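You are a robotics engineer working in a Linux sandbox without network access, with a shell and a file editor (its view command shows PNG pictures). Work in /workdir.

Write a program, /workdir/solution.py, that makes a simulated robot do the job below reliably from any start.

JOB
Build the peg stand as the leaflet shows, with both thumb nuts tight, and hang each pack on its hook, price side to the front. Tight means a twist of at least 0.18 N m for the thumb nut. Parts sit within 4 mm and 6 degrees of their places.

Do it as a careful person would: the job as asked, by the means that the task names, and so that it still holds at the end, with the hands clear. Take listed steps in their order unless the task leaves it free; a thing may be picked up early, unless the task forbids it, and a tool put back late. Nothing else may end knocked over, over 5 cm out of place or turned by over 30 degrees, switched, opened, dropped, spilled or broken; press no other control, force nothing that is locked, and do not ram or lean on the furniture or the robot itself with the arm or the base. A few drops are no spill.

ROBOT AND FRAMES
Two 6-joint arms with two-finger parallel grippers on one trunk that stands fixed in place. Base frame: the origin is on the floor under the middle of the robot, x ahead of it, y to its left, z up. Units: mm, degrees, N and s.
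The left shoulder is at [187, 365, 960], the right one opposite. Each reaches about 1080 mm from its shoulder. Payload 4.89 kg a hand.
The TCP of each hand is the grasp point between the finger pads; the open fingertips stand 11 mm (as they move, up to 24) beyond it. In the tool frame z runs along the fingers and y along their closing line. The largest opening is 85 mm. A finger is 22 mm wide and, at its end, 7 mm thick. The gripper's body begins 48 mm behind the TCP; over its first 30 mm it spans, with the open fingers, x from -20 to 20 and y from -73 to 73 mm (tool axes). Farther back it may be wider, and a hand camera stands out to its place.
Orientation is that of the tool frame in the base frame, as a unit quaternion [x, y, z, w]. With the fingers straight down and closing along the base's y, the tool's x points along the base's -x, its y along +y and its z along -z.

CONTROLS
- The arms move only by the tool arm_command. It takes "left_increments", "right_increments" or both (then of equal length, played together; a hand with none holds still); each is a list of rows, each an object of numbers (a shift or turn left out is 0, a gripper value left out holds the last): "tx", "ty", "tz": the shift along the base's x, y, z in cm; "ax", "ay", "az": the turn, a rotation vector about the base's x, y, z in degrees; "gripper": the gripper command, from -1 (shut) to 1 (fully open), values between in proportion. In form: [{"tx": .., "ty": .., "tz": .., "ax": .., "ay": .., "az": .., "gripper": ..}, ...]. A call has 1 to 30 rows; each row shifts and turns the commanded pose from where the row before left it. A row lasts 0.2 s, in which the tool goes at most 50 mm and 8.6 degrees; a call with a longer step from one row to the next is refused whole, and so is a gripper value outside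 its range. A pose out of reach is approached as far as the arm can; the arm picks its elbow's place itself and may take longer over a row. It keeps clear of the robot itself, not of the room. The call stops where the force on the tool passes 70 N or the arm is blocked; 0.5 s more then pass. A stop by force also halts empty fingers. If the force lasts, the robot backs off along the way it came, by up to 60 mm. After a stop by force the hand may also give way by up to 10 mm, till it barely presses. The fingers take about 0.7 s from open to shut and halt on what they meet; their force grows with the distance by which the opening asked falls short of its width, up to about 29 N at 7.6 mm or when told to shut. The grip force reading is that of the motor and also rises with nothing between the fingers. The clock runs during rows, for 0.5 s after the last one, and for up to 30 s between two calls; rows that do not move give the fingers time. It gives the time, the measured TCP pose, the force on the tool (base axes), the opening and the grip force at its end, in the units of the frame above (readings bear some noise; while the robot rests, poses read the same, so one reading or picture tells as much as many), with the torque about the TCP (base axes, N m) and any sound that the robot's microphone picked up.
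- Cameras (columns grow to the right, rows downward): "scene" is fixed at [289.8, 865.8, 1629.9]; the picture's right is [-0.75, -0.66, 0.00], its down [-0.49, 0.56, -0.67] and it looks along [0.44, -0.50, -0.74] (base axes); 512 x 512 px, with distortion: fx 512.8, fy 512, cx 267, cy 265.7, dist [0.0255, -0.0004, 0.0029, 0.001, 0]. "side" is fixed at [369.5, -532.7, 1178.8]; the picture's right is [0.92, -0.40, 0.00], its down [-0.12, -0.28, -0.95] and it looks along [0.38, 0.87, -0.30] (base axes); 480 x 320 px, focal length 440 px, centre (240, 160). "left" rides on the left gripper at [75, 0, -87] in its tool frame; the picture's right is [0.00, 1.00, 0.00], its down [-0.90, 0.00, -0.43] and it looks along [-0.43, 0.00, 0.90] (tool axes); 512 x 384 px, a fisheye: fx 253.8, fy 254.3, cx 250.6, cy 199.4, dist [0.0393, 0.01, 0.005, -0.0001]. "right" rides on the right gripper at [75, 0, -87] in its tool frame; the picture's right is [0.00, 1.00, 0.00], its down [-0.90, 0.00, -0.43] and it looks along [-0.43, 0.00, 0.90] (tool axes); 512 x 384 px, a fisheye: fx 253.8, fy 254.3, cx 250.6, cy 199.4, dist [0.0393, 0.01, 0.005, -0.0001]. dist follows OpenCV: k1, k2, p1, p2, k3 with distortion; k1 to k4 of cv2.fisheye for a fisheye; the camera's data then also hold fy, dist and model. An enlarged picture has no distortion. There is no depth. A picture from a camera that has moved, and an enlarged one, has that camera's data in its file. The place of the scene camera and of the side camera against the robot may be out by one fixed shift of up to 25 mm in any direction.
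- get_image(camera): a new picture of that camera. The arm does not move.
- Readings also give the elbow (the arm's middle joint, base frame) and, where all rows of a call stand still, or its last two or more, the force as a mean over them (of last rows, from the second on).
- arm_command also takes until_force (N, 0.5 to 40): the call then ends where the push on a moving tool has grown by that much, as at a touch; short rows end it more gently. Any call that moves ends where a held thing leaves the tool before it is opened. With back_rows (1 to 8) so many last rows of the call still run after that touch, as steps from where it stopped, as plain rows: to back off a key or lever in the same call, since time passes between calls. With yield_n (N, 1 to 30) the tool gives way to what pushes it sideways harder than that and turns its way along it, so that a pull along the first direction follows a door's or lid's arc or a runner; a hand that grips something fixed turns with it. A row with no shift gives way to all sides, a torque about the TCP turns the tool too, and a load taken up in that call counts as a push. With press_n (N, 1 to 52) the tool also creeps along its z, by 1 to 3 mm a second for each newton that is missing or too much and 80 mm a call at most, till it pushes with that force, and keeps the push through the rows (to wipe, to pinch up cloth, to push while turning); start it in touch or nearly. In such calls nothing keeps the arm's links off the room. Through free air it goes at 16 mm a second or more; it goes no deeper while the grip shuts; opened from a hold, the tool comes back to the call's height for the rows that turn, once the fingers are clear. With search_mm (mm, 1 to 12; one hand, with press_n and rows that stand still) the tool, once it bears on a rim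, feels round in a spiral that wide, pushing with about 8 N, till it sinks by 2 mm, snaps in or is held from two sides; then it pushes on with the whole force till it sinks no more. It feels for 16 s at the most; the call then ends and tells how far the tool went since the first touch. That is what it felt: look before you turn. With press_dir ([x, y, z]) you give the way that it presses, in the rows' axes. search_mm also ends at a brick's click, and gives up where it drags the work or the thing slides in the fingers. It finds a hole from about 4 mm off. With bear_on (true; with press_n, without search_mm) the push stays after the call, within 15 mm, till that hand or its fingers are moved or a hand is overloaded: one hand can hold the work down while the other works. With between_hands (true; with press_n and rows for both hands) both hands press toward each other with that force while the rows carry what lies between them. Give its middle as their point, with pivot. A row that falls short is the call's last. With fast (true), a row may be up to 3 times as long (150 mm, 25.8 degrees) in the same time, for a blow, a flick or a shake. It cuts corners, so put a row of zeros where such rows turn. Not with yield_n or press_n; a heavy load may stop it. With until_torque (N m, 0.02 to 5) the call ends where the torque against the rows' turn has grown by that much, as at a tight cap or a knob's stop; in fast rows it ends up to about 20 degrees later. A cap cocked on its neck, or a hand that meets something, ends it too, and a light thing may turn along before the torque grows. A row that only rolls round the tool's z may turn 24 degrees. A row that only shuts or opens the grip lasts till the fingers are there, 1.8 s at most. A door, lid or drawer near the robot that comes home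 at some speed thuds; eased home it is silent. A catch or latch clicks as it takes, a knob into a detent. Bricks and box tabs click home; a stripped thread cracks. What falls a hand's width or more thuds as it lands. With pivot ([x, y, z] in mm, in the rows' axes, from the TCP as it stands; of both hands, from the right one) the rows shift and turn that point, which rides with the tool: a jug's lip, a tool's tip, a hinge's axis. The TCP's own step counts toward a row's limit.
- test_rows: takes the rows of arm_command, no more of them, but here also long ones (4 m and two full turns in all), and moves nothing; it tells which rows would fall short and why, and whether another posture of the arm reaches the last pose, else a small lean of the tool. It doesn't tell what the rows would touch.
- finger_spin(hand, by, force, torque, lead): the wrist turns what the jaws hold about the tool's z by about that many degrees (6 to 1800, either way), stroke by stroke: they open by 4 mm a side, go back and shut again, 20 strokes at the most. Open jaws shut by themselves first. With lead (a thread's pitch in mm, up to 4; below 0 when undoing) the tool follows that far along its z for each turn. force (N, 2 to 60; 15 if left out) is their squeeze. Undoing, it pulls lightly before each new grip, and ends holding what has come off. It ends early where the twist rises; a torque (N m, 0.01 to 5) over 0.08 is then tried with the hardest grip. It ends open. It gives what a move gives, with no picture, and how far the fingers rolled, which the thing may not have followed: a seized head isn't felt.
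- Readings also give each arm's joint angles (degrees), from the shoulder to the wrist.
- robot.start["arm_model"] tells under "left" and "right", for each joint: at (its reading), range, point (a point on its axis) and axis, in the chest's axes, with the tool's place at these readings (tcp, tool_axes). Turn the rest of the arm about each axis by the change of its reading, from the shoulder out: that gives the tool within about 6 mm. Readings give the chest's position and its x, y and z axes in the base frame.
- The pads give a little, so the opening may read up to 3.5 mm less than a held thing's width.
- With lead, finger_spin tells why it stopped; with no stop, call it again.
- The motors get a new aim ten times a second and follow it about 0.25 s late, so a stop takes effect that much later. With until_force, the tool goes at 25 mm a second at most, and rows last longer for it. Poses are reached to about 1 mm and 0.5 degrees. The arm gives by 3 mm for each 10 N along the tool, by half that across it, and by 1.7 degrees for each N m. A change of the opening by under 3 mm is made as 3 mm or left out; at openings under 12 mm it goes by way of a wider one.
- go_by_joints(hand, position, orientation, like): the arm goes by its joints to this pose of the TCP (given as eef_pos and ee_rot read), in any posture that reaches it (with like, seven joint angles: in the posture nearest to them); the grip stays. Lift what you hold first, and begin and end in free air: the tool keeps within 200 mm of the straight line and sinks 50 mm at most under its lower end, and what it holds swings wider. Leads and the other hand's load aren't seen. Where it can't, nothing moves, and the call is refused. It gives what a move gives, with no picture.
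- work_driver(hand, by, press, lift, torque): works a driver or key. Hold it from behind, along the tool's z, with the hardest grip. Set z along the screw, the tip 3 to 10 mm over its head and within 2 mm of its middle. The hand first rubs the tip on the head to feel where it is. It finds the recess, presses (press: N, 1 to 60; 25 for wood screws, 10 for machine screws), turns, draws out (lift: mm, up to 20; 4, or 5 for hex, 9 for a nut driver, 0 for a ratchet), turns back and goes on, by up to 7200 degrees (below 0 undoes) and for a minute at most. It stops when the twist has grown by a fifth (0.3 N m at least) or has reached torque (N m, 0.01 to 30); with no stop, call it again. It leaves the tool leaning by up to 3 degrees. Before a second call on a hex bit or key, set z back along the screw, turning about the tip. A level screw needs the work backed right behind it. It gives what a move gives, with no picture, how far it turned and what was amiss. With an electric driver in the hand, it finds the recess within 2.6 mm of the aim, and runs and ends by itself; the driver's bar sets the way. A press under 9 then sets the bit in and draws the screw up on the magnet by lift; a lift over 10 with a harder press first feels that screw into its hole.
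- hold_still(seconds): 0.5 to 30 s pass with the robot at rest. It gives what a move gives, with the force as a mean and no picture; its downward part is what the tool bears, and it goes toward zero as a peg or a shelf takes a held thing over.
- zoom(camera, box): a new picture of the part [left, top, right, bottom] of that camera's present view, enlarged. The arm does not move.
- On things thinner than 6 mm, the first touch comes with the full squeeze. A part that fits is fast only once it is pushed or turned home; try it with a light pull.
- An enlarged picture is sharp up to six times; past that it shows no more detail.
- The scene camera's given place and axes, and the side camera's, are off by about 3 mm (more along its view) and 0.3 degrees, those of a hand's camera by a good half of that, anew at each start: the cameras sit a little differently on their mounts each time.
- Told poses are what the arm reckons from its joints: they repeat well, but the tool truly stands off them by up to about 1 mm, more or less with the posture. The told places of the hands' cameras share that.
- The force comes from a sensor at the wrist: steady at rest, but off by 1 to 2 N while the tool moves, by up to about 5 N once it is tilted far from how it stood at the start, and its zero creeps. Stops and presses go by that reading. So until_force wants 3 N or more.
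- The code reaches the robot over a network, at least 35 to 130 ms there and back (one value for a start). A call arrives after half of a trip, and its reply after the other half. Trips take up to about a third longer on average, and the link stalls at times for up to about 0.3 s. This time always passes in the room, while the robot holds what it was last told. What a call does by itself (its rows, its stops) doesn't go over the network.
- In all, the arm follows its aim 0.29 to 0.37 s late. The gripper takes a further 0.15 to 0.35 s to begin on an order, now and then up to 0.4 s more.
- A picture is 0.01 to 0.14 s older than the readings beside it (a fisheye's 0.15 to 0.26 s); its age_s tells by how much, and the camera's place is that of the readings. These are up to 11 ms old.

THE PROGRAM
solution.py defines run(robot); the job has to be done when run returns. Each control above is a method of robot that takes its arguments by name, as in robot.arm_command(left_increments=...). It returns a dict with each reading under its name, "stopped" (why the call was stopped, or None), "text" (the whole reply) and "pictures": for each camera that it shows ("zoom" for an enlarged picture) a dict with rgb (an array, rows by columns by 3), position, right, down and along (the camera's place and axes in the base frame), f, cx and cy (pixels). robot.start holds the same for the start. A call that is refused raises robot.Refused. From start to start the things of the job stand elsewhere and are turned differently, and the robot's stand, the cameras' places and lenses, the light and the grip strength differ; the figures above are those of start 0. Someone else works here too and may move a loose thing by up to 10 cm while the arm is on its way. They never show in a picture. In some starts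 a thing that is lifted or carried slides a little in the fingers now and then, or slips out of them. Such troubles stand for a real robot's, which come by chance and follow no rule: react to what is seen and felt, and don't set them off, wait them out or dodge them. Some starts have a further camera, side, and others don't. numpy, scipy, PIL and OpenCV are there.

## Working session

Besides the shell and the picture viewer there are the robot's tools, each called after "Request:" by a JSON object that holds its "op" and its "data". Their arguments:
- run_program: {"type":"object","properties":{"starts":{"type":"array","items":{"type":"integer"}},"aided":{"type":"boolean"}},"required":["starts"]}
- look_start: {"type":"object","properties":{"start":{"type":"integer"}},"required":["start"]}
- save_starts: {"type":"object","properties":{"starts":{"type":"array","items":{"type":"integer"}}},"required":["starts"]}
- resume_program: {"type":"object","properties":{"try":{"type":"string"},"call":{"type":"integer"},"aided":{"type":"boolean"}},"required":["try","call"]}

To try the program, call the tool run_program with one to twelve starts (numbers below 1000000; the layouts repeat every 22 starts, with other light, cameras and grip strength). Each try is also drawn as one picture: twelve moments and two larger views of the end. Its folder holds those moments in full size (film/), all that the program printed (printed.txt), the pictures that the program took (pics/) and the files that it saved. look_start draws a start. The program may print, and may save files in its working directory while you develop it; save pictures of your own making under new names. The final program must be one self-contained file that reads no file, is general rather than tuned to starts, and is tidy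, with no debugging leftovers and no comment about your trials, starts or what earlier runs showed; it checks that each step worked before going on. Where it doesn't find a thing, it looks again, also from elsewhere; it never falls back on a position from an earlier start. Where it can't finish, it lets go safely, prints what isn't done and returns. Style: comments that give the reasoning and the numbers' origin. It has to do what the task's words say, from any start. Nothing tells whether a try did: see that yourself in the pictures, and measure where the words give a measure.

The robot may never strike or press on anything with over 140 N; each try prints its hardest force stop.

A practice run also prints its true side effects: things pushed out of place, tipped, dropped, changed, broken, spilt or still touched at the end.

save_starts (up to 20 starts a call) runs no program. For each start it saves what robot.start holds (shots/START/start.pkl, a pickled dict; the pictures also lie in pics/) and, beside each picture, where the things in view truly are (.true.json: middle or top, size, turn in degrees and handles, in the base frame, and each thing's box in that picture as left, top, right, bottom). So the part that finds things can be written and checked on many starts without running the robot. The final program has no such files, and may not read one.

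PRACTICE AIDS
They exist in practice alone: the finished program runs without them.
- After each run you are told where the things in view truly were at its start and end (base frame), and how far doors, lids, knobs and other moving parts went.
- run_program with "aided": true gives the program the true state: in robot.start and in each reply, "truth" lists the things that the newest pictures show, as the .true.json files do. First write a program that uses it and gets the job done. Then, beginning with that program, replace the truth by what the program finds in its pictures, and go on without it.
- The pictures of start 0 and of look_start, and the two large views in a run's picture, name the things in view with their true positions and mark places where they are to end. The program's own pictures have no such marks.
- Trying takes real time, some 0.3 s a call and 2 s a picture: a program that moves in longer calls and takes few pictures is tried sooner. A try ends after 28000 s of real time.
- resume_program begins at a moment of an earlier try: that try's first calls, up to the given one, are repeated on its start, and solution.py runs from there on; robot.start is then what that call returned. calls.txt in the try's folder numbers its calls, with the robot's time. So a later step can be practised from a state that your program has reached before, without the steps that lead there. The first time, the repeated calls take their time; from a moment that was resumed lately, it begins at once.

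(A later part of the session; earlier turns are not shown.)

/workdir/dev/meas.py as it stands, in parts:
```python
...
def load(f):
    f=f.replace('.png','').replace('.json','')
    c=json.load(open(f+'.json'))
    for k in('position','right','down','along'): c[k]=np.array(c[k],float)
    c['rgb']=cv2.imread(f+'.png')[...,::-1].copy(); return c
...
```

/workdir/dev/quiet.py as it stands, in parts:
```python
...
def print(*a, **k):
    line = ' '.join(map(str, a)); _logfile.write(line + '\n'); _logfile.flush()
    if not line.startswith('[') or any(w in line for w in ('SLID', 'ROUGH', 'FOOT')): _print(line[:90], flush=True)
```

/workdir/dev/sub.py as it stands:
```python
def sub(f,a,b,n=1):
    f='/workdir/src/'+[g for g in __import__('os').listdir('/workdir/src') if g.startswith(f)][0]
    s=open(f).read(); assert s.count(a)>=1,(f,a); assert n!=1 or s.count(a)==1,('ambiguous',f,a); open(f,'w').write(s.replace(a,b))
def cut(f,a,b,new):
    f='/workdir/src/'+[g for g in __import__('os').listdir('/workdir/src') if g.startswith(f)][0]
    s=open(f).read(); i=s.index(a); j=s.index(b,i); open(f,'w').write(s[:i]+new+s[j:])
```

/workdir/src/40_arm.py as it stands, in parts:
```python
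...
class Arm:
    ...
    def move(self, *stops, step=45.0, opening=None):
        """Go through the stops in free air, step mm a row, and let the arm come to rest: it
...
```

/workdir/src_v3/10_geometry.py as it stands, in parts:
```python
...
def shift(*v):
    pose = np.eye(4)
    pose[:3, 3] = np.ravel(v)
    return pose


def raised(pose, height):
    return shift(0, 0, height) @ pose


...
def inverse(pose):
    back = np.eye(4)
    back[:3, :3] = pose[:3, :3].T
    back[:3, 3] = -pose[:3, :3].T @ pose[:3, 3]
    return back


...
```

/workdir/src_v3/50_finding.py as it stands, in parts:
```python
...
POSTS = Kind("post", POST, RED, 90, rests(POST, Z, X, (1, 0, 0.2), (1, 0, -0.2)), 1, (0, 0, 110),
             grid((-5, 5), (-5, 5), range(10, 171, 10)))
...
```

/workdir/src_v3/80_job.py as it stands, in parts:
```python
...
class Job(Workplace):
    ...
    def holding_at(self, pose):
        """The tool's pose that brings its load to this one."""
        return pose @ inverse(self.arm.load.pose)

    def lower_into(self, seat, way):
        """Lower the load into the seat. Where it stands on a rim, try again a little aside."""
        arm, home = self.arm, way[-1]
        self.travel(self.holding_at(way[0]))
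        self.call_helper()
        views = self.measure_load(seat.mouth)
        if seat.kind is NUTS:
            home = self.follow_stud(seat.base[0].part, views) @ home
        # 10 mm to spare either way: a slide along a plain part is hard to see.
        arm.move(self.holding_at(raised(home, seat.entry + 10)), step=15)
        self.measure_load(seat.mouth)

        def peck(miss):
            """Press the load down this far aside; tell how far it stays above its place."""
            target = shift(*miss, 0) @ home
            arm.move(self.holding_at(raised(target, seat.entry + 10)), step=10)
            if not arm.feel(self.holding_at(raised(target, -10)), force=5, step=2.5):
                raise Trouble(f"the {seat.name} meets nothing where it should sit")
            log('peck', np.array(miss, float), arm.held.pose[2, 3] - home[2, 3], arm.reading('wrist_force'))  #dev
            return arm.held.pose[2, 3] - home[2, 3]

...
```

```bash
cd /workdir; cat src/70_survey.py
```

```text
# ----------------------------------------------------------------------------------------------
# Knowing what is where.
# ----------------------------------------------------------------------------------------------

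SHOULDERS = {"left": np.array([187.0, 365, 960]), "right": np.array([187.0, -365, 960])}
CLEAR_HEIGHT = 150.0    # this far over its shoulder, a hand clears all that stands on the table
# In the foot's frame: the table, the layer over it in which the parts' 40 mm high holders stand,
# and the patch that the pictures of a survey cover.
TABLE, HOLDERS = (slab((-400, 400), (-800, 800), top) for top in (-BOARD_HEIGHT, 50))
SURVEYED = slab((-290, 130), (-480, 480))
FRONT_STRIP = 45.0      # of bare table before the board
# The big and plain parts come first, so that they are known where they hide the small ones.
SUPPLY = {POSTS: 2, **{kind: 1 for kind in PACKS.values()}, RAILS: 1, NUTS: 2, HOOKS: 3}
# Seen from close by, a true part has a merit of 0.4 to 0.8; a chance fit seldom reaches 0.35.
LIKELY, SURE = 0.35, 0.45


def vantage(point, azimuth, pitch, away):
    """A pose of the tool from which its camera sees the point beside the fingers."""
    return shift(point) @ turn(Z, azimuth) @ turn(Y, -pitch) @ DOWN @ shift(-30, 0, -away)


class Workplace:
    """The two arms, and what their cameras have shown. The left works, the right watches."""

    def __init__(self, robot):
        self.link = Link(robot)
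        self.arm, self.helper = Arm(self.link, "left"), Arm(self.link, "right")
        self.arm.other, self.helper.other = self.helper, self.arm
        self.foot, self.bars, self.seats = None, [], []
        self.extent = None      # of the work board, in the foot's frame
        self.loose = {}         # for each kind, where its loose parts may be, the likeliest first
        self.strays = set()     # the kinds of which a part may lie in any way
        self.surveys = 0
        self.upset = False      # whether things may have been moved since the last survey

    def missing(self, kind):
        """How many parts of the kind are neither in the stand nor in the hand."""
        return SUPPLY[kind] - sum(seat.kind is kind and bool(seat.part or seat.errand)
                                  for seat in self.seats)

    def board(self, front=0.0):
        """The work board, with as much of the bare table in front of it as is asked."""
        return Body(slab(*self.extent - ((front, 0), (0, 0))), self.foot.pose)

    def stand(self):
        return [self.foot, *(seat.part for seat in self.seats if seat.part)]

    def bodies(self, *but):
        loose = [body for kind, found in self.loose.items() for body in found[:self.missing(kind)]]
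        return [body for body in self.stand() + loose if body not in but]

    # -- moving about

    def obstacles(self, arm):
        return [Body(HOLDERS, self.foot.pose), arm.other.hand, arm.other.limbs, *self.bodies()]

    def travel(self, goal, opening=None, arm=None):
        arm = arm or self.arm
        arm.travel(goal, self.obstacles(arm), opening)

    def free(self, pose, arm=None):
        arm = arm or self.arm
        return arm.room_at([pose], self.obstacles(arm), arm.opening).min() > 10

    def park(self, arm):
        rest = shift(SHOULDERS[arm.side] + (300, 0, CLEAR_HEIGHT)) @ DOWN
        if distance(arm.pose, rest) < 5:
            return
        if self.foot is None:
            arm.move(raised(arm.aim, max(0, rest[2, 3] - arm.aim[2, 3])), rest)
        else:
            self.travel(rest, arm=arm)

    def watch(self, arm, body, poses):
        """Bring the arm to the first of the poses, or to a later one from which less of the body
        is hidden. Tells if it got to any."""
        skin = apply(body.pose, body.shape.skin[::5])
        others = [arm.other.hand, *self.bodies(body)]
        hidden = [np.any([other.hides(skin, place(pose @ CAMERA), 0) for other in others],
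                         axis=0).mean() for pose in poses]
        ranked = (poses[i] for i in np.argsort(hidden + 0.3 * np.linspace(0, 1, len(poses)) ** 0.5))
        for pose in itertools.islice((pose for pose in ranked if self.free(pose, arm)), 3):
            with contextlib.suppress(NoWay):
                self.travel(pose, arm=arm)
                return True
        return False

    # -- getting to know the table

    def find_foot(self):
        self.park(self.arm)
        for ahead, aside in ((590, 0), (520, -200), (520, 200), (420, 0), (420, -400)):
            self.arm.move(shift(SHOULDERS["left"] + (ahead, aside, CLEAR_HEIGHT)) @ DOWN)
            foot = spot_foot(self.arm.look_wide())
            if foot is not None:
                return foot
        raise Trouble("the foot of the stand is not to be seen")

    def survey(self):
        """Six overlapping pictures of the board; each new survey takes them from other angles."""
        views, yaw = [], (0, 35, -35)[self.surveys % 3]
        self.surveys += 1
        for ahead, aside in zip((-85, -85, -230, -230, -230, -85), (0, 260, 260, 0, -260, -260)):
            pose = (self.foot.pose @ shift(ahead, aside, 360) @ turn(Y, -15 * (ahead < -100))
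                    @ turn(Z, yaw) @ DOWN)
            if self.free(pose):
                self.travel(pose)
                self.arm.grip(FULL_OPENING)     # out of the camera's way
                views.append(self.arm.look(self.foot.at(-65, aside, 0), 215))
        snap('survey', views, self.stand())  #dev
        return views

    def follow_stand(self, views):
        """The foot is a loose thing too. If it was moved, what is built on it has gone along."""
        foot = self.foot.loosened(3, 3, 0, 0, 0, 1)
        search(views, foot, 100, (X, Y), np.outer(range(-30, 31, 3), Z), steps=24)
        foot.guess = foot.pose
        if fit(views, [foot], reach=8) < 0.35:
            raise Trouble("the foot of the stand is not to be seen")
        if distance(foot.pose, self.foot.pose) > 2:
            log('FOOT MOVED', foot.pose, foot.support)  #dev
            move = foot.pose @ inverse(self.foot.pose)
            for body in self.stand():
                body.pose = move @ body.pose

    def take_stock(self, views, wanted=None, region=None):
        """Find the loose parts: as they come, or in any way they may lie if some are missing."""
        before, self.loose = self.loose, {}
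        self.bars = self.bars or hunt(views, BARS, 1, BARS.rests, self.board(), self.stand())
        for kind in filter(self.missing, SUPPLY):
            # A part that slipped over its seat may have fallen into it.
            hints = [pose for seat in self.seats if seat.kind is kind is wanted and not seat.part
                     and seat.ready and seat.setbacks for pose in seat.way_in()[1:]]
            if kind is HOOKS:       # they mirror the board and hardly show, but their bar does
                hints += [bar.pose @ shift(0, y, 0) @ turn(Z, yaw) for bar in self.bars[:1]
                          for y in range(-96, 97, 12) for yaw in (0, 180)]
            count, known = self.missing(kind), self.bodies()
            hints += [body.pose for body in before.get(kind, [])[:count]]
            if kind not in self.strays:
                found = hunt(views, kind, count, kind.rests[:1], self.board(), known, hints)
                if sum(body.merit > SURE for body in found) < (count if kind is wanted else 1):
                    self.strays.add(kind)
            if kind in self.strays:
                found = hunt(views, kind, count, kind.rests, region or self.board(FRONT_STRIP),
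                             known, hints)
            self.loose[kind] = found
            log('stock', kind.name, 'STRAY' * (kind in self.strays), *[err(b) + ';' for b in found])  #dev

    def resurvey(self, seat):
        """Survey the board anew, and after a few setbacks the table too. A part that was last
        seen from close by stays a lead, for it may hang where a survey hardly shows it."""
        views, kind = self.survey(), seat.kind
        last = [body for body in self.loose.get(kind, [])[:1] if body.merit > SURE]
        self.follow_stand(views)
        self.take_stock(views, kind, Body(SURVEYED, self.foot.pose) if seat.setbacks > 2 else None)
        for body in last:
            self.put_first(kind, body)
        self.upset = False

    def put_first(self, kind, body):
        self.loose[kind] = [body] + [other for other in self.loose.get(kind, [])
                                     if np.linalg.norm(other.middle - body.middle) > 20]

    def calibrate(self):
        """Learn how the camera sits on the hand by looking at the sockets from many sides: rolls
        tell its place across the tool, and leans its place along it."""
        left, right = (self.foot.pose @ shift(0, y, SOCKET_TOP) for y in (SPAN, -SPAN))
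        sights = [(left, turn(Z, yaw), away) for yaw, away in (
            (0, 140), (90, 140), (170, 140), (170, 45), (90, 45), (0, 45), (-90, 45), (-90, 140))]
        sights += [(socket, turn(Z, azimuth) @ turn(Y, -28), 90)
                   for socket, azimuth in ((left, -80), (left, -40), (left, 40), (right, 80),
                                           (right, 40), (right, -40))]
        sights += [(right, np.eye(4), 140), (right, np.eye(4), 45)]
        views = []
        for socket, attitude, away in sights:
            pose = socket @ attitude @ DOWN @ shift(0, 0, -away)
            if self.free(pose):
                self.travel(pose)
                views.append(self.arm.look(place(socket), 35))
        self.foot = self.foot.loosened(3, 3, 3, 0.05, 0.05, 1)
        fit(views, [self.foot], [self.arm.mount], reach=22)
        if fit(views, [self.foot], [self.arm.mount], reach=8) < 0.4:
            raise Trouble("the camera could not be calibrated on the foot")
        log('calibrated', len(views), self.foot.pose, self.foot.support, self.arm.mount.pose)  #dev

    def read_leaflet(self):
        """The leaflet leans behind the foot. Green specks in it are enlarged till one proves to
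        be the middle of the row of packs."""
        for aside in (0, 120, -120):
            self.travel(self.foot.pose @ shift(0, aside, 300) @ turn(Y, -40) @ DOWN)
            sheet = self.foot.at(230, aside, 90)
            whole = self.arm.look(sheet, 280)
            for left, top, width, height in green_prints(printed_masks(whole)):
                speck = whole.on_plane((left + width / 2, top + height / 2), sheet,
                                       axis_of(whole.pose, 2))[0]
                view = self.arm.look(speck, 90)
                order = read_order(view, view.project(speck + axis_of(self.foot.pose, 1))
                                   - view.project(speck))
                if order is not None:
                    return order
        raise Trouble("the order of the packs could not be read from the leaflet")

    def prepare(self):
        self.park(self.helper)
        self.foot = self.find_foot()
        views, self.arm.mount.pose = self.survey(), np.eye(4)
        self.foot = self.foot.loosened(4, 4, 5, 0.05, 0.05, 1)
        fit(views, [self.foot], [self.arm.mount], reach=10)
        plate = apply(self.foot.pose, grid(range(-50, 10, 5), range(-100, 101, 10), [PLATE_TOP]))
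        grey = np.median(np.vstack([view.rgb[view.pixels_of(plate)[1]] for view in views]), axis=0)
        self.arm.mount.grey = grey / grey.mean()
        self.extent = find_board(views, self.foot)
        log('foot', self.foot.pose, self.foot.support, 'board', self.extent.ravel())  #dev
        self.take_stock(views)
        self.calibrate()
        self.seats = plan_stand(self.foot, self.read_leaflet())

    # -- looking closely

    def inspect(self, body):
        """Two pictures of a body from well apart."""
        views, radius = [], body.shape.radius + 15
        for side in (1, -1):
            poses = [vantage(body.middle, side * azimuth, pitch, max(120, radius + 45) + more)
                     for more, pitch, azimuth in itertools.product(
                         (0, 50, 110), (25, 40, 55, 10), (40, 20, 65, 90))]
            if self.watch(self.arm, body, poses):
                views.append(self.arm.look(body.middle, radius))
        if not views:
            raise Trouble("the hand finds no place to look from")
        return views

    def examine(self, kind, lead):
        """The part of the kind that is at or near the lead, and the pictures of it."""
        body, known = lead, self.bodies(lead)
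        for _ in range(2):      # once more if it was found off the pictures' middle
            views, middle = self.inspect(body), body.middle
            body = settle(views, kind, body.pose, known, False)
            if kind in self.strays or body.merit < SURE:
                near = Shape([rod(-Z, Z, kind.shape.radius + 15)], spacing=400)
                near = Body(near, shift(*middle[:2], self.foot.pose[2, 3]))
                body = max([body, *hunt(views, kind, 1, kind.rests, near, known, [body.pose])],
                           key=lambda found: found.merit)
            log('examined', kind.name, err(body))  #dev
            snap('inspect', views, [body], known)  #dev
            if body.merit < LIKELY or np.linalg.norm(body.middle - middle) < 20:
                break
        return body, views

    def locate(self, seat):
        """A loose part for the seat, measured closely, and the pictures of it. If it isn't where
        it was, a new survey gives further leads."""
        kind = seat.kind
        for tries in (1, 4):
            if tries > 1:
                self.resurvey(seat)
            leads = self.loose.get(kind, [])
            for _ in range(min(len(leads), tries)):
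                lead = min((lead for lead in leads[:self.missing(kind)] if lead.merit > SURE),
                           key=lambda lead: distance(lead.pose, seat.where()), default=leads[0])
                body, views = self.examine(kind, lead)
                leads.remove(lead)
                if body.merit > LIKELY:
                    self.put_first(kind, body)
                    return body, views
        raise Trouble(f"no {kind.name} is to be seen")

    def check(self, seat):
        """Measure the part in a seat; tell if it sits right."""
        views = self.inspect(seat.part)
        part = settle(views, seat.kind, seat.part.pose, self.bodies(seat.part), False)
        log('check', seat.name, seat.holds(part), step_between(seat.where(), part.pose), err(part))  #dev
        snap('check', views, [part], self.bodies(seat.part))  #dev
        seat.stale = False
        if part.merit > LIKELY:
            seat.part = part
        return part.merit > LIKELY and seat.holds(part)

    def call_helper(self):
        """The hand that holds a part sees it from one side only, and a card just edge-on. So the
        other hand watches from the front right; the stand tells exactly where its camera is."""
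        held, stand = self.arm.held, [Body(body.shape, body.pose) for body in self.stand()]
        poses = [self.foot.pose @ vantage((-30, 0, 150), azimuth, pitch, away)
                 for away, pitch, azimuth in itertools.product((400, 480), (55, 40), (45, 70))]
        if not self.watch(self.helper, held, poses):
            raise Trouble("the other hand finds no place to watch from")
        view = self.helper.look(self.foot.at(-30, 0, 110), 200)
        for reach in (8, 4):
            fit([view], stand, [self.helper.mount], [held], reach)
        log('helper', self.helper.pose, self.helper.mount.pose, [round(float(b.support), 2) for b in stand])  #dev
        snap('helper', [view], stand, [held])  #dev
        if stand[0].support < 0.25:
            raise Trouble("the stand is not where it was")

    def measure_load(self, mouth):
        """Measure how the load sits in the fingers, and give the pictures. The fingers hold it on
        their middle plane, but it can slide in that plane and turn about their closing line."""
        arm, held, others = self.arm, self.arm.held, self.bodies()
        shape, pads, (x, y, z) = held.shape, arm.pose @ shift(0, 0, 15), arm.pose[:3, :3].T

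        def pinched(pose):
            return Body(shape, pose, (0.7, 0.15, 0.7, 0.2, 1, 0.3), inverse(pose) @ pads)

        def fitted(pose):
            body = pinched(pose)
            for reach in (8, 4):
                fit(views, [body], others=others, reach=reach)
            return body

        views = [self.helper.look(held.middle, shape.radius + 25), arm.look(held.at(*mouth), 60)]
        # From one turn to the next, the far end of the load moves by 3 mm.
        step = np.degrees(3 / (np.linalg.norm(held.middle - place(arm.pose)) + shape.radius))
        # One search spans 24 mm and 13 turns. A long part needs several: a touch at its end swings
        # it, and just before the grasp it may be moved by 100 mm, 0.38 of the rail's span.
        length = np.ptp(apply(arm.load.pose, shape.skin)[:, 0])
        far = [pinched(pads @ turn(Y, swing) @ shift(slide * X) @ inverse(pads) @ held.pose)
               for slide in multiples(24, 0.38 * length) for swing in multiples(13 * step, 20)]
        far = sorted(far, key=lambda body: -search(
            views, body, 12, (x, z), np.outer(step * np.arange(-6, 7), y), others, 8))[:3]
        for body in far:
            search(views, body, 3, (x, z), np.outer(step / 3 * np.arange(-3, 4), y), others, 6)
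        sagged = [shift(depth * (y[2] * y - Z)) @ held.pose for depth in (2.5, 5, 7.5)]
        near, slid = fitted(held.pose), max(map(fitted, [body.pose for body in far] + sagged),
                                            key=lambda body: body.support)
        # A slide is believed only where it fits clearly better than none.
        held = slid if slid.support > near.support + 0.04 else near
        rel = lambda b: step_between(arm.pose @ arm.load.pose @ b.pivot, b.pose @ b.pivot)[[0, 2, 4]]  #dev
        log('in hand', 'SLID' * bool(held is slid and np.abs(rel(slid) - rel(near)).max() > 1.5), rel(near), near.support, rel(slid), slid.support, err(held))  #dev
        snap('hand', views, [held], others)  #dev
        if held.support < 0.25:
            raise Trouble("the part is not to be seen in the hand")
        arm.load.pose = inverse(arm.pose) @ held.pose
        if arm.askew:
            raise Trouble("the part sits askew in the fingers")
        return views

    def follow_stud(self, post, views):
        """Tightening one nut leans the other post by up to 3 mm, and it then creeps back. Measure
        it anew in these pictures, and give the shift of its stud."""
        now = Body(POST, post.pose, (0.5, 0.5, 0.5, 1, 1, 1), np.eye(4))
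        for reach in (12, 6):
            fit(views, [now], others=[self.arm.held, *self.bodies(post)], reach=reach)
        moved = now.at(0, 0, STUD_TOP) - post.at(0, 0, STUD_TOP)
        log('stud', moved, now.support)  #dev
        if now.support < 0.5:
            return np.eye(4)
        post.pose = now.pose
        return shift(*moved[:2], 0)
```

```bash
cd /workdir; cat src/40_arm.py; sed -n 1,60p src/20_parts.py
```

```text
# ----------------------------------------------------------------------------------------------
# The arms.
# ----------------------------------------------------------------------------------------------

DOWN = frame((0, 0, 0), -Z, Y)      # fingers down, closing along y, camera toward the robot
CAMERA = frame((75, 0, -87), (-0.4312, 0, 0.9023), -X)      # in the tool's frame
FULL_OPENING = 85.0
LIMB = 55.0                         # the radius of the forearm and the wrist


class Trouble(Exception):
    """A step did not go as planned."""


class NoWay(Trouble):
    """A move was not begun, since it leads out of reach or into something."""


class Link:
    """The connection to the robot, with its newest readings."""

    def __init__(self, robot):
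        self.robot, self.readings = robot, dict(robot.start)

    def call(self, control, **arguments):
        try:
            reply = getattr(self.robot, control)(**arguments)
        except self.robot.Refused as refusal:
            raise Trouble(f"{control} was refused: {refusal}") from refusal
        self.readings.update(reply)
        return reply


class Chain:
    """The kinematics of one arm, from the robot's own arm model."""

    def __init__(self, model, chest):
        self.used = np.flatnonzero(np.linalg.norm(model["axis"], axis=1))
        self.zero, self.limits, self.points, self.axes = (
            np.array(model[key], float)[self.used] for key in ("at", "range", "point", "axis"))
        self.chest = chest
        self.tool = frame(model["tcp"], model["tool_axes"][2], np.array(model["tool_axes"][1]))
        # Stay 3 degrees off the joints' stops, and keep the elbow bent: near a straight elbow
        # the model's error of up to 6 mm would decide whether a pose is in reach.
        self.limits += (3, -3)
        self.limits[2, 0] = 14

    def forward(self, joints):
        """The tool's pose, and a point and the direction of each joint's axis."""
        pose, points, axes = self.chest, [], []
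        for point, axis, angle in zip(self.points, self.axes, joints - self.zero):
            points.append(apply(pose, point))
            axes.append(pose[:3, :3] @ axis)
            step = turn(axis, angle)
            step[:3, 3] = point - step[:3, :3] @ point
            pose = pose @ step
        return pose @ self.tool, np.array(points), np.array(axes)

    def solve(self, goal, joints):
        """The joint angles nearest to the given ones that reach the goal, or None."""
        for _ in range(25):
            pose, points, axes = self.forward(joints)
            miss = np.r_[place(goal) - place(pose), 300 * np.radians(rotation_between(pose, goal))]
            if np.linalg.norm(miss) < 1:
                return joints
            effect = np.vstack([np.cross(axes, place(pose) - points).T, 300 * axes.T])
            step = np.degrees(np.linalg.solve(effect.T @ effect + 100 * np.eye(6), effect.T @ miss))
            joints = joints + step * min(1, 25 / np.abs(step).max())
        return None

    def allows(self, joints):
        return (joints is not None and (joints >= self.limits[:, 0]).all()
                and (joints <= self.limits[:, 1]).all())

    def spine(self, joints):
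        """Points along the middle of the forearm and the wrist."""
        points = self.forward(joints)[1]
        return np.vstack([np.linspace(points[2], points[3], 9), points[4]])


class Arm:
    def __init__(self, link, side):
        self.link, self.side = link, side
        chest = link.readings["chest axes"]
        self.chain = Chain(link.readings["arm_model"][side],
                           frame(link.readings["chest position"], chest[2], np.array(chest[1])))
        self.mount = Mount()
        self.load = None        # the held Body, with its pose in the tool's frame
        self.grasp = None       # how it was taken
        self.lens = None
        self.other = None
        self.trail = []         # the stops of the last travel
        self.resync()

    # -- readings

    def reading(self, name):
        return np.array(self.link.readings[f"{self.side}_{name}"], float)

    @property
    def pose(self):
        pose = shift(self.reading("eef_pos"))
        pose[:3, :3] = Rotation.from_quat(self.reading("ee_rot")).as_matrix()
        return pose

    @property
    def joints(self):
        return self.reading("joint angles")[self.chain.used]

    @property
    def opening(self):
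        return float(self.reading("width"))

    @property
    def gripping(self):
        """Whether the opening is that of the grasp. The pads give by up to a tenth of it."""
        if self.grasp.rough:
            return 1 < self.opening < self.grasp.opening - 3
        return -max(1, self.grasp.width / 10) < self.opening - self.grasp.width < 2

    @property
    def askew(self):
        """Whether the load is so far from where it was to be held that the hand, in making up for
        that, would leave the room that was planned for it. A mere slide stays under half this."""
        off = step_between(np.eye(4), self.load.pose @ self.grasp.pose)
        return np.linalg.norm(off[:3]) > 20 or np.linalg.norm(off[3:]) > 10

    @property
    def hand(self):
        return Body(hand_shape(round(self.opening)), self.pose)

    @property
    def held(self):
        return Body(self.load.shape, self.pose @ self.load.pose)

    @property
    def limbs(self):
        """The arm up to the hand, with 25 mm to spare for the other arm. The upper arm runs beside
        the plane of the forearm, and is half again as thick."""
        _, (_, shoulder, elbow, *wrist, _), axes = self.chain.forward(self.joints)
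        points = [elbow, *wrist, apply(self.pose, -200 * Z)]
        upper = rod(shoulder, elbow + axes[1] * np.dot(shoulder - elbow, axes[1]), 1.5 * LIMB + 25)
        return Body(Shape([upper, *(rod(*pair, LIMB + 25) for pair in itertools.pairwise(points))],
                          spacing=80), np.eye(4))

    # -- moving

    def resync(self):
        self.aim, self.samples = self.pose, 1

    def track(self):
        """Rows add to the commanded pose, which the joints follow only to within a dead band of
        about 0.5 mm. The sum of all rows, drawn toward the mean reading, tells it best."""
        self.samples = min(self.samples + 1, 8)
        self.aim = (shift((place(self.pose) - place(self.aim)) / self.samples + place(self.aim))
                    @ turn(rotation_between(self.aim, self.pose) / self.samples)
                    @ shift(-place(self.aim)) @ self.aim)

    def line(self, start, end, step, joints):
        """Poses along a straight move and their joint angles, or None if it is out of reach.

        The roll about the tool's z goes whichever way round the last joint allows.
        """
        lean = np.cross(axis_of(start, 2), axis_of(end, 2))
        lean *= angle_between(axis_of(start, 2), axis_of(end, 2)) / max(np.linalg.norm(lean), 1e-9)
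        roll = heading((inverse(turn(lean) @ start) @ end)[:3, 0])
        for roll in (roll, roll - np.copysign(360, roll)):
            # A row may turn by 8.6 degrees; 8 leaves room for the rounding.
            count = int(np.ceil(max(distance(start, end) / step,
                                    np.hypot(np.linalg.norm(lean), roll) / 8, 1e-3)))
            poses, postures = [], [joints]
            for share in np.arange(1, count + 1) / count:
                poses.append(turn(lean, share) @ start @ turn(Z, share * roll))
                poses[-1][:3, 3] = place(start) + share * (place(end) - place(start))
                postures.append(self.chain.solve(poses[-1], postures[-1]))
                if postures[-1] is None:
                    return None
            if self.chain.allows(postures[-1]):
                return poses, postures[1:]
            if not self.chain.allows(postures[-1] * (1, 1, 1, 1, 1, 0)):
                break
        return None

    def path(self, stops, step, start=None, joints=None):
        poses = [self.aim if start is None else start]
        postures = [self.joints if joints is None else joints]
        for stop in stops:
            line = self.line(poses[-1], stop, step, postures[-1])
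            if line is None:
                return None
            poses, postures = poses + line[0], postures + line[1]
        return poses, postures

    def send(self, rows, **options):
        return self.link.call("arm_command", **{f"{self.side}_increments": rows}, **options)

    def rows(self, stops, step):
        path = self.path(stops, step)
        if path is None:
            raise NoWay("a pose is out of the arm's reach")
        return [dict(zip(("tx", "ty", "tz", "ax", "ay", "az"),
                         map(float, np.r_[(place(b) - place(a)) / 10, rotation_between(a, b)])))
                for a, b in itertools.pairwise(path[0])]

    def move(self, *stops, step=45.0, opening=None):
        """Go through the stops in free air, step mm a row, and let the arm come to rest: it
        follows 0.4 s late, and a picture may be another 0.26 s old."""
        rows = self.rows(stops, step) + [{}] * 3
        if opening is not None:
            rows[0] = dict(rows[0], gripper=self.command_for(opening))
        for first in range(0, len(rows), 30):
            reply = self.send(rows[first:first + 30])
            if reply["stopped"]:
                self.resync()
                raise Trouble(f"a move {reply['stopped']}")
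        self.arrive(stops[-1])
        self.track()

    def arrive(self, goal):
        """The robot ends a move early, and says nothing, where the arms would meet."""
        if distance(self.pose, goal) > 5:
            self.resync()
            raise Trouble("a move fell short")
        self.aim = goal

    def feel(self, *stops, force, step=4.0):
        """Go slowly through the stops till the tool pushes with this force; tell if it did."""
        start, rows = self.aim, self.rows(stops, step)
        for first in range(0, len(rows), 30):
            reply = self.send(rows[first:first + 30], until_force=force)
            if reply["stopped"]:
                break
        if not reply["stopped"]:
            self.arrive(stops[-1])
            return False
        self.resync()
        if "as much as was asked" not in reply["stopped"]:
            raise Trouble(f"a move {reply['stopped']}")
        if len(stops) == 1:     # the commanded pose stays on the line, as far as the tool got
            way = unit(place(stops[0]) - place(start))
            self.aim = shift(way * np.dot(place(self.pose) - place(start), way)) @ start
        return True

    def roll(self, degrees, sink=0.0, **options):
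        """Turn the upright tool about the vertical, in rows of the 24 degrees that a pure roll
        may have, while it sinks by some mm. Tells if the turn was completed."""
        count = int(abs(degrees) // 24) + 1
        reply = self.send([{"az": float(degrees) / count, "tz": -float(sink) / 10 / count}] * count
                          + [{}], **options)
        self.resync()
        return not reply["stopped"]

    def twist(self, torque):
        """Screw on what is between the fingers, with the hardest grip, for a third of a turn at
        the most. Tells if it took this torque. The fingers end open."""
        reply = self.link.call("finger_spin", hand=self.side, by=120, force=60, torque=torque,
                               lead=PITCH)
        self.resync()
        return "rose to the torque" in (reply["stopped"] or "")

    @staticmethod
    def command_for(opening):
        return float(np.clip(2 * opening / FULL_OPENING - 1, -1, 1))

    def grip(self, opening):
        self.send([{"gripper": self.command_for(opening)}])
        return self.opening

    # -- keeping clear

    def gaps(self, poses, postures, obstacles, opening, limit=20.0):
        """For each obstacle the least gap, up to limit, that hand, load and forearm leave."""
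        skin = hand_shape(opening).skin
        if self.load is not None:
            skin = np.vstack([skin, apply(self.load.pose, self.load.shape.skin)])
        points = np.vstack([apply(pose, skin) for pose in poses])
        spine = np.vstack([self.chain.spine(joints) for joints in postures])
        return np.array([min(body.gap(points, limit), body.gap(spine, limit + LIMB) - LIMB)
                         for body in obstacles])

    def room_at(self, poses, obstacles, opening, bend=0.0):
        """The gaps along a move that begins at the first pose; -inf if it is out of reach, or if
        the elbow is bent less than asked."""
        joints = self.chain.solve(poses[0], self.joints)
        if joints is not None:
            joints[-1] = (joints[-1] + 180) % 360 - 180
        path = self.path(poses[1:], 8, poses[0], joints) if self.chain.allows(joints) else None
        if path is None or min(joints[2] for joints in path[1]) < bend:
            return np.array([-np.inf])
        return self.gaps(*path, obstacles, opening)

    def passes(self, stops, obstacles, opening, needed):
        """Whether the move through the stops is in reach and leaves the needed gaps."""
        path = self.path(stops, 12)
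        return path is not None and (self.gaps(*path, obstacles, opening) >= needed).all()

    def withdraw(self, stops, obstacles):
        """Draw the hand out of what it is in by these stops, unless they lead into something."""
        here = self.gaps([self.aim], [self.joints], obstacles, self.opening)
        if self.passes(stops, obstacles, self.opening, np.minimum(here - 1.5, 1)):
            if self.feel(*stops, force=15):
                raise Trouble("the hand is caught")

    def travel(self, goal, obstacles, opening=None):
        """Go to the goal by the shortest route that comes no nearer to anything than its ends
        do: straight, or up, across and down, with the high corners drawn toward the robot or aside
        where the reach or an overhang asks for that. If need be, the hand stays level till it is
        under the corner, and 5 mm of room will do."""
        widest, ends = max(self.opening, opening or 0), (self.aim, goal)
        at_ends = np.minimum(self.gaps([self.aim], [self.joints], obstacles, widest),
                             self.room_at([goal], obstacles, widest)) - 1.5
        if at_ends.min() == -np.inf:
            raise NoWay("a pose is out of the arm's reach")
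        top = max(pose[2, 3] for pose in ends)

        @functools.cache
        def corners(end, rise, back, aside, level):
            """The stops from the height of the crossing down to one of the ends."""
            low = shift(back, aside, 0) @ ends[end]
            return [raised(low, top + rise - low[2, 3]), *[low] * level]

        @functools.cache
        def leg_room(end, *leg):
            return self.room_at([*corners(end, *leg), ends[end]], obstacles, widest)

        def stops(route):
            return [*corners(*route[0])[::-1], *corners(*route[1]), goal] if route else [goal]

        def routes():
            yield []
            for levels in ([False], [False, True]):
                legs = [*itertools.product((0, -50, -110, -190), (0, -80, 80), levels)]
                yield from sorted(
                    ([(0, rise, *up), (1, rise, *down)] for rise in (0, 40, 80, 130, 180, 240)
                     for up in legs for down in legs if (up[2] or down[2]) == levels[-1]),
                    key=lambda route: sum(map(distance, [self.aim] + stops(route), stops(route))))

        for needed in (at_ends, np.minimum(at_ends, 5)):
            for route in routes():
                if (all((leg_room(*leg) >= needed).all() for leg in route)
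                        and self.passes(stops(route), obstacles, widest, needed)):
                    self.trail = [self.aim, *stops(route)]
                    return self.move(*stops(route), opening=opening)
        if not self.trail or distance(self.aim, self.trail[-1]) > 5:
            raise NoWay("there is no clear way for the arm")
        # Out of a tight spot there is still the way by which the hand came in.
        trail, self.trail = self.trail, []
        self.move(*trail[-2::-1])
        return self.travel(goal, obstacles, opening)

    # -- looking

    def view(self, picture):
        return View(picture, self.mount, [self.hand, self.other.hand])

    def look_wide(self):
        self.lens = self.link.call("get_image", camera=self.side)["pictures"][self.side]
        return self.view(self.lens)

    def look(self, point, radius):
        """An enlarged picture of what lies within radius of the point."""
        if self.lens is None:
            self.look_wide()
        wide = View(self.lens, self.mount)
        wide.told = self.pose @ CAMERA
        # Enlarging by more than six times shows no more detail.
        half = np.clip(radius / wide.pixel_size(point), wide.size[0] / 12, wide.size[1] / 2 - 1)
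        middle = np.clip(wide.project(point), half, wide.size - half)
        reply = self.link.call("zoom", camera=self.side,
                               box=[int(v) for v in (*(middle - half), *(middle + half))])
        return self.view(reply["pictures"]["zoom"])


# ----------------------------------------------------------------------------------------------
# The parts, measured in enlarged pictures and with the gripper. In each part's frame, as it sits
# in the finished stand, x points to the back, y to the left and z up.
# ----------------------------------------------------------------------------------------------

SPAN = 130.0                # from the stand's middle to each post
BOARD_HEIGHT = 9.0          # of the work board over the table
PLATE_TOP, SOCKET_TOP = 6.0, 41.0
SHOULDER, STUD_TOP = 175.0, 211.0
PITCH = 1.25                # of the studs' M8 thread
RAIL_TOP, NOTCH_FLOOR = 25.0, 21.0
NOTCHES = (75.0, 0.0, -75.0)    # from left to right
NUT_RADIUS, NUT_TOP = 15.15, 18.0
TAB_X, TAB_TOP = -4.5, 10.7     # the hook's front plate stands up over its saddle like a tab
PRONG_Z = -18.4
PRONG_BEND, PRONG_TIP = np.array([-61.7, 0, PRONG_Z]), np.array([-72.4, 0, PRONG_Z + 6.1])
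BAR_HEIGHT = 40.0
CARD_TOP, CARD_BOTTOM, CARD_SIDE, HOLE_RADIUS = 12.0, -100.0, 28.0, 5.5
BLISTER = ((-11.0, 11.0), (-20.0, 20.0), (-81.0, -35.0))


def foot_shape():
    """Origin: on the work board, midway between the sockets."""
    solids = [box((-100, 25), (-150, 150), (0, PLATE_TOP))]
    edges = prism(rectangle((-100, 25), (-150, 150)), 2, 0, PLATE_TOP)
    for y in (SPAN, -SPAN):
        solids.append(box((-12.2, 12.2), (y - 12.2, y + 12.2), (PLATE_TOP, SOCKET_TOP)))
        edges += prism(rectangle((-12.2, 12.2), (y - 12.2, y + 12.2)), 2, PLATE_TOP, SOCKET_TOP)
        edges += prism(rectangle((-8.4, 8.4), (y - 8.4, y + 8.4)), 2, SOCKET_TOP, 0)[:1]
    return Shape(solids, edges, 12)


def post_shape():
    """Origin: the middle of the lower end. It is 16 mm square, but its round corners make it look
    narrower."""
    outline = (-7.6, 7.6), (-7.6, 7.6)
    solids = [box(*outline, (0, SHOULDER)), rod(Z * SHOULDER, Z * (STUD_TOP - 1.3), 4)]
    edges = prism(rectangle(*outline), 2, 0, SHOULDER)
    edges += [circle(Z * (STUD_TOP - 1.3), Z, 4), circle(Z * STUD_TOP, Z, 2.7)]
    return Shape(solids, edges)


def rail_shape():
    """Origin: the middle of the underside."""
    steps = [-121.0] + [y + side for y in NOTCHES[::-1] for side in (-11.2, 11.2)] + [121.0]
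    solids, profile = [box((-3, 3), (-121, 121), (0, NOTCH_FLOOR))], [(-121, 0)]
    for start, end in zip(steps[::2], steps[1::2]):
        solids.append(box((-3, 3), (start, end), (NOTCH_FLOOR - 1, RAIL_TOP)))
        profile += [(start, NOTCH_FLOOR), (start, RAIL_TOP), (end, RAIL_TOP), (end, NOTCH_FLOOR)]
    edges = prism(profile + [(121, 0)], 0, -3, 3)
    for y in (SPAN, -SPAN):
        solids.append(rod((0, y, 0), (0, y, RAIL_TOP), 9.5))
        edges += [circle((0, y, z), Z, radius) for z in (0, RAIL_TOP) for radius in (4.5, 9.5)]
    return Shape(solids, edges)


def nut_shape():
    """Origin: the middle of the open underside. A knurled disc with a bevelled top, on a collar."""
```

```bash
cd /workdir; cat dev/build.sh; cat dev/t39.py; cat dev/inject2.py; ls runs | tail -5; ls runs/*041* | head -20
```

```text
#!/bin/bash
# build.sh final | dev [extra files]   (lines ending in #dev are dropped from the final build)
cd /workdir
if [ "$1" = final ]; then cat src/*.py | grep -v '#dev$' > solution.py; else shift; cat src/*.py dev/log.py "$@" > solution.py; fi
python3 -m py_compile solution.py && rm -rf __pycache__
__name__='x'
exec(open('/workdir/dev/t36.py').read()); exec(open('/workdir/dev/t37.py').read())
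d='/workdir/runs/041_start117'
m,foot,fs=calib_run(d); print(show(foot.pose),foot.support,show(m.pose))
stand=[Body(FOOT,foot.pose)]; O=stand+[Body(POST,shift(710,700,749))]
ims=[]; CASES=[]
for h,a,b in (('079','080','081'),('079','084','085'),('141','142','143'),('141','146','147'),('234','235','236'),('234','238','239')):
    mh=Mount(); own=loadview(f'{d}/pics/{b}_zoom.png',m,16); hand=own.blockers[0]
    hv=loadview(f'{d}/pics/{h}_zoom.png',mh,85); hv.blockers.append(hand)
    for r in (8,4): fit([hv],stand,[mh],[],r)
    v=loadview(f'{d}/pics/{a}_zoom.png',mh,85); v.blockers.append(hand)
    tool=own.tool; pose=tool@inverse(GRASPS[POST][0].pose)
    r=run_ml([v,own],tool,pose,POST,O)
    print(a,show(tool),LOG[-1][1:6], r and show(r.pose))
    pads=tool@shift(0,0,15); row=[]
    for dz in np.arange(0,28,2.5):
        p=shift(0,0,-dz)@pose; B=Body(POST,p,(0.7,0.15,0.7,0.2,1,0.3),inverse(p)@pads)
        for reach in (8,4): fit([v,own],[B],others=O,reach=reach)
        row.append(f"{pose[2,3]-B.pose[2,3]:.0f}:{B.support:.2f}")
    print('    ',' '.join(row))
    if r: ims+=[overlay(v,[r],k=.75,others=O),overlay(own,[r],k=.75,others=O)]
sheet(ims,'/tmp/m1.png',4)
# dev: off-centre rail grips, no tightening, and an error at the end so that this build never counts
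DROP_CHANCE = {POST: 0.3, RAIL: 0.4, NUT: 0.35, HOOK: 0.33, PACK: 0.45}
DEV_LIMIT = 4200
_OFF = {'by': None, 'done': False}
_take2, _move2, _feel2, _grip2 = Job.take, Arm.move, Arm.feel, Arm.grip
def _aside(self, stops):
    return [s @ shift(_OFF['by'], 0, 0) for s in stops] if _OFF['by'] and self.grasp and self.side == 'left' else stops
def _take_off_centre(self, seat, body, views):
    rng = np.random.default_rng(int(_time.time() * 1000) % 2**31 + 5)
    by = None
    if seat.kind is RAILS and not _OFF['done']:
        _OFF['done'] = True
        if rng.random() < 0.6:
            by = _OFF['by'] = rng.choice([-1, 1]) * rng.uniform(12, 95); print('INJECTED off-centre', round(by))
    try: _take2(self, seat, body, views)
    finally: _OFF['by'] = None
    if by: self.arm.load.pose = inverse(self.arm.grasp.pose)
def _grip_ends_offset(self, opening):
    _OFF['by'] = None
    return _grip2(self, opening)
Job.take, Arm.grip = _take_off_centre, _grip_ends_offset
Arm.move = lambda self, *stops, **k: _move2(self, *_aside(self, stops), **k)
Arm.feel = lambda self, *stops, **k: _feel2(self, *_aside(self, stops), **k)
Job.tighten = lambda self, seat: None
_run2 = run
def run(robot):
    _run2(robot)
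    raise RuntimeError('dev build ended')
041_start113
041_start115
041_start117
041_start120
041_start123
runs/041_start110:
calls.txt
film
film.png
pics
printed.txt
solution.py

runs/041_start113:
calls.txt
film
film.png
pics
printed.txt
solution.py

runs/041_start115:
calls.txt
film
film.png
```

```bash
cd /workdir; cat > /tmp/e.py <<'EOF'
exec(open('/workdir/dev/sub.py').read())
sub('80', '''        # 10 mm to spare either way: a slide along a plain part is hard to see.
        arm.move(self.holding_at(raised(home, seat.entry + 10)), step=15)
''', '''        # 10 mm to spare either way, since a slide in the fingers may go unseen. It shows least on
        # a plain post, which can sink by some 25 mm before the pads lose it.
        clear = seat.entry + (25 if seat.kind is POSTS else 10)
        arm.move(self.holding_at(raised(home, clear)), step=15)
''')
sub('80', '''            arm.move(self.holding_at(raised(target, seat.entry + 10)), step=10)
''', '''            arm.move(self.holding_at(raised(target, clear)), step=10)
''')
EOF
python3 /tmp/e.py; diff -r src src_v3; cat dev/quiet.py; cat dev/inject.py | head -60
cat > dev/inject3.py <<'EOF'
# dev: posts gripped higher than believed; ends (with an error, so that it never counts) after the posts
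_OFF = {'by': None, 'left': [18, 23]}
_take2, _move2, _feel2, _grip2 = Job.take, Arm.move, Arm.feel, Arm.grip
def _aside(self, stops):
    return [s @ shift(0, 0, -_OFF['by']) for s in stops] if _OFF['by'] and self.grasp and self.side == 'left' else stops
def _take_high(self, seat, body, views):
    by = None
    if seat.kind is POSTS and _OFF['left']:
        by = _OFF['by'] = _OFF['left'].pop(0); print('INJECTED high grip', by)
    try: _take2(self, seat, body, views)
    finally: _OFF['by'] = None
    if by: self.arm.load.pose = inverse(self.arm.grasp.pose)
def _grip_ends_offset(self, opening):
    _OFF['by'] = None
    return _grip2(self, opening)
Job.take, Arm.grip = _take_high, _grip_ends_offset
Arm.move = lambda self, *stops, **k: _move2(self, *_aside(self, stops), **k)
Arm.feel = lambda self, *stops, **k: _feel2(self, *_aside(self, stops), **k)
_next2 = Job.next_seat
Job.next_seat = lambda self: (s if (s := _next2(self)) and s.kind is POSTS else None)
_run2 = run
def run(robot):
    _run2(robot)
    raise RuntimeError('dev build ended')
EOF
dev/build.sh dev dev/quiet.py dev/inject3.py
```

```text
diff -r src/80_job.py src_v3/80_job.py
161,164c161,162
<         # 10 mm to spare either way, since a slide in the fingers may go unseen. It shows least on
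<         # a plain post, which can sink by some 25 mm before the pads lose it.
<         clear = seat.entry + (25 if seat.kind is POSTS else 10)
<         arm.move(self.holding_at(raised(home, clear)), step=15)
---
>         # 10 mm to spare either way: a slide along a plain part is hard to see.
>         arm.move(self.holding_at(raised(home, seat.entry + 10)), step=15)
170c168
<             arm.move(self.holding_at(raised(target, clear)), step=10)
---
>             arm.move(self.holding_at(raised(target, seat.entry + 10)), step=10)
# dev: the full log goes to log.txt; printed.txt gets only what is notable
_logfile = open('log.txt', 'w')
_print = print
def print(*a, **k):
    line = ' '.join(map(str, a)); _logfile.write(line + '\n'); _logfile.flush()
    if not line.startswith('[') or any(w in line for w in ('SLID', 'ROUGH', 'FOOT')): _print(line[:90], flush=True)
# dev: practise the recovery by letting parts fall on the way (never in the final program)
DROP_CHANCE = {POST: 0.4, RAIL: 0.6, NUT: 0.5, HOOK: 0.15, PACK: 0.4}
_DROP = {'phase': None, 'rng': None, 'done': set()}
_take, _send = Job.take, Arm.send
def _take_with_drop(self, seat, body, views):
    if _DROP['rng'] is None: _DROP['rng'] = np.random.default_rng(int(_time.time() * 1000) % 2**31)
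    rng = _DROP['rng']; _DROP['phase'] = None
    if seat.name not in _DROP['done']:
        _DROP['done'].add(seat.name)
        if rng.random() < DROP_CHANCE[seat.kind.shape]:
            _DROP['phase'] = 0 if rng.random() < 0.3 else 1; _DROP['shut'] = False; _DROP['share'] = rng.uniform(0.25, 1)
    try: return _take(self, seat, body, views)
    except Trouble:
        _DROP['phase'] = None
        raise
def _send_with_drop(self, rows, **options):
    if _DROP['phase'] is not None and self.side == 'left':
        moving = [i for i, r in enumerate(rows) if 'tx' in r]
        if not moving and rows[0].get('gripper') == -1: _DROP['shut'] = True
        elif moving and _DROP['shut']:
            if _DROP['phase'] == 0:
                k = min(int(_DROP['share'] * len(moving)), len(moving) - 1); _DROP['phase'] = None
                rows = [dict(r) for r in rows[:k + 3]] + [{}] * 2; rows[k]['gripper'] = self.command_for(self.grasp.width + 14)
                _send(self, rows[:30]); reply = _send(self, [{'gripper': -1.0}])
                print('INJECTED drop at', place(self.pose).round())
                return dict(reply, stopped='stopped: the held thing left the tool')
            _DROP['phase'] -= 1
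    return _send(self, rows, **options)
Job.take, Arm.send = _take_with_drop, _send_with_drop
```

Request:
{"op": "run_program", "data": {"starts": [117], "aided": true}}

```text
start 117: the program crashed; ended at 578 s after 224 calls; force stops 0; side effects: none; picture: runs/042_start117/film.png
truly, at the start (base frame, mm): stand post middle [710.0, 700.0, 854.0], turned -90.0 degrees; stand post middle [710.0, 610.0, 854.0], turned -90.0 degrees; notched rail middle [726.0, 434.0, 761.0], turned 90.0 degrees; display hook middle [861.0, 745.0, 781.0], turned -90.0 degrees; tea infuser pack middle [855.0, 68.0, 805.0], turned -90.0 degrees; display hook middle [861.0, 670.0, 781.0], turned -90.0 degrees; bottle stopper pack middle [855.0, -19.0, 805.0], turned -90.0 degrees; display hook middle [861.0, 595.0, 781.0], turned -90.0 degrees; oil pourer pack middle [855.0, 155.0, 805.0], turned -90.0 degrees; thumb nut middle [715.0, 130.0, 758.0], turned -90.0 degrees; thumb nut middle [715.0, 45.0, 758.0], turned -90.0 degrees; brown work board middle [795.0, 370.0, 764.0], turned -90.0 degrees; stand foot middle [823.0, 370.0, 769.0], turned -90.0 degrees; tea towel middle [773.0, -147.0, 780.0], its own corners [[745.0, -114.0, 745.0], [868.0, -192.0, 745.0], [837.0, -108.0, 745.0], [672.0, -121.0, 745.0]], 17% lying open; blue towel tub middle [790.0, -165.0, 767.0], turned -90.0 degrees
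truly, at the end (base frame, mm): stand post middle [860.0, 240.0, 860.0], turned -90.0 degrees; stand post middle [860.0, 500.0, 860.0], turned -90.0 degrees; notched rail middle [726.0, 434.0, 761.0], turned 90.0 degrees; display hook middle [861.0, 745.0, 781.0], turned -90.0 degrees; tea infuser pack middle [855.0, 68.0, 805.0], turned -90.0 degrees; display hook middle [861.0, 670.0, 781.0], turned -90.0 degrees; bottle stopper pack middle [855.0, -19.0, 805.0], turned -90.0 degrees; display hook middle [861.0, 595.0, 781.0], turned -90.0 degrees; oil pourer pack middle [855.0, 155.0, 805.0], turned -90.0 degrees; thumb nut middle [715.0, 130.0, 758.0], turned -90.0 degrees; thumb nut middle [715.0, 45.0, 758.0], turned -90.0 degrees
INJECTED high grip 18
left post: the left post does not sit right
INJECTED high grip 23
right post: the right post does not go home
Not done: rail, left thumb nut, right thumb nut, left hook, middle hook, right hook, orang
Traceback (most recent call last):
  File "solution.py", line 2373, in run
    raise RuntimeError('dev build ended')
RuntimeError: dev build ended
```

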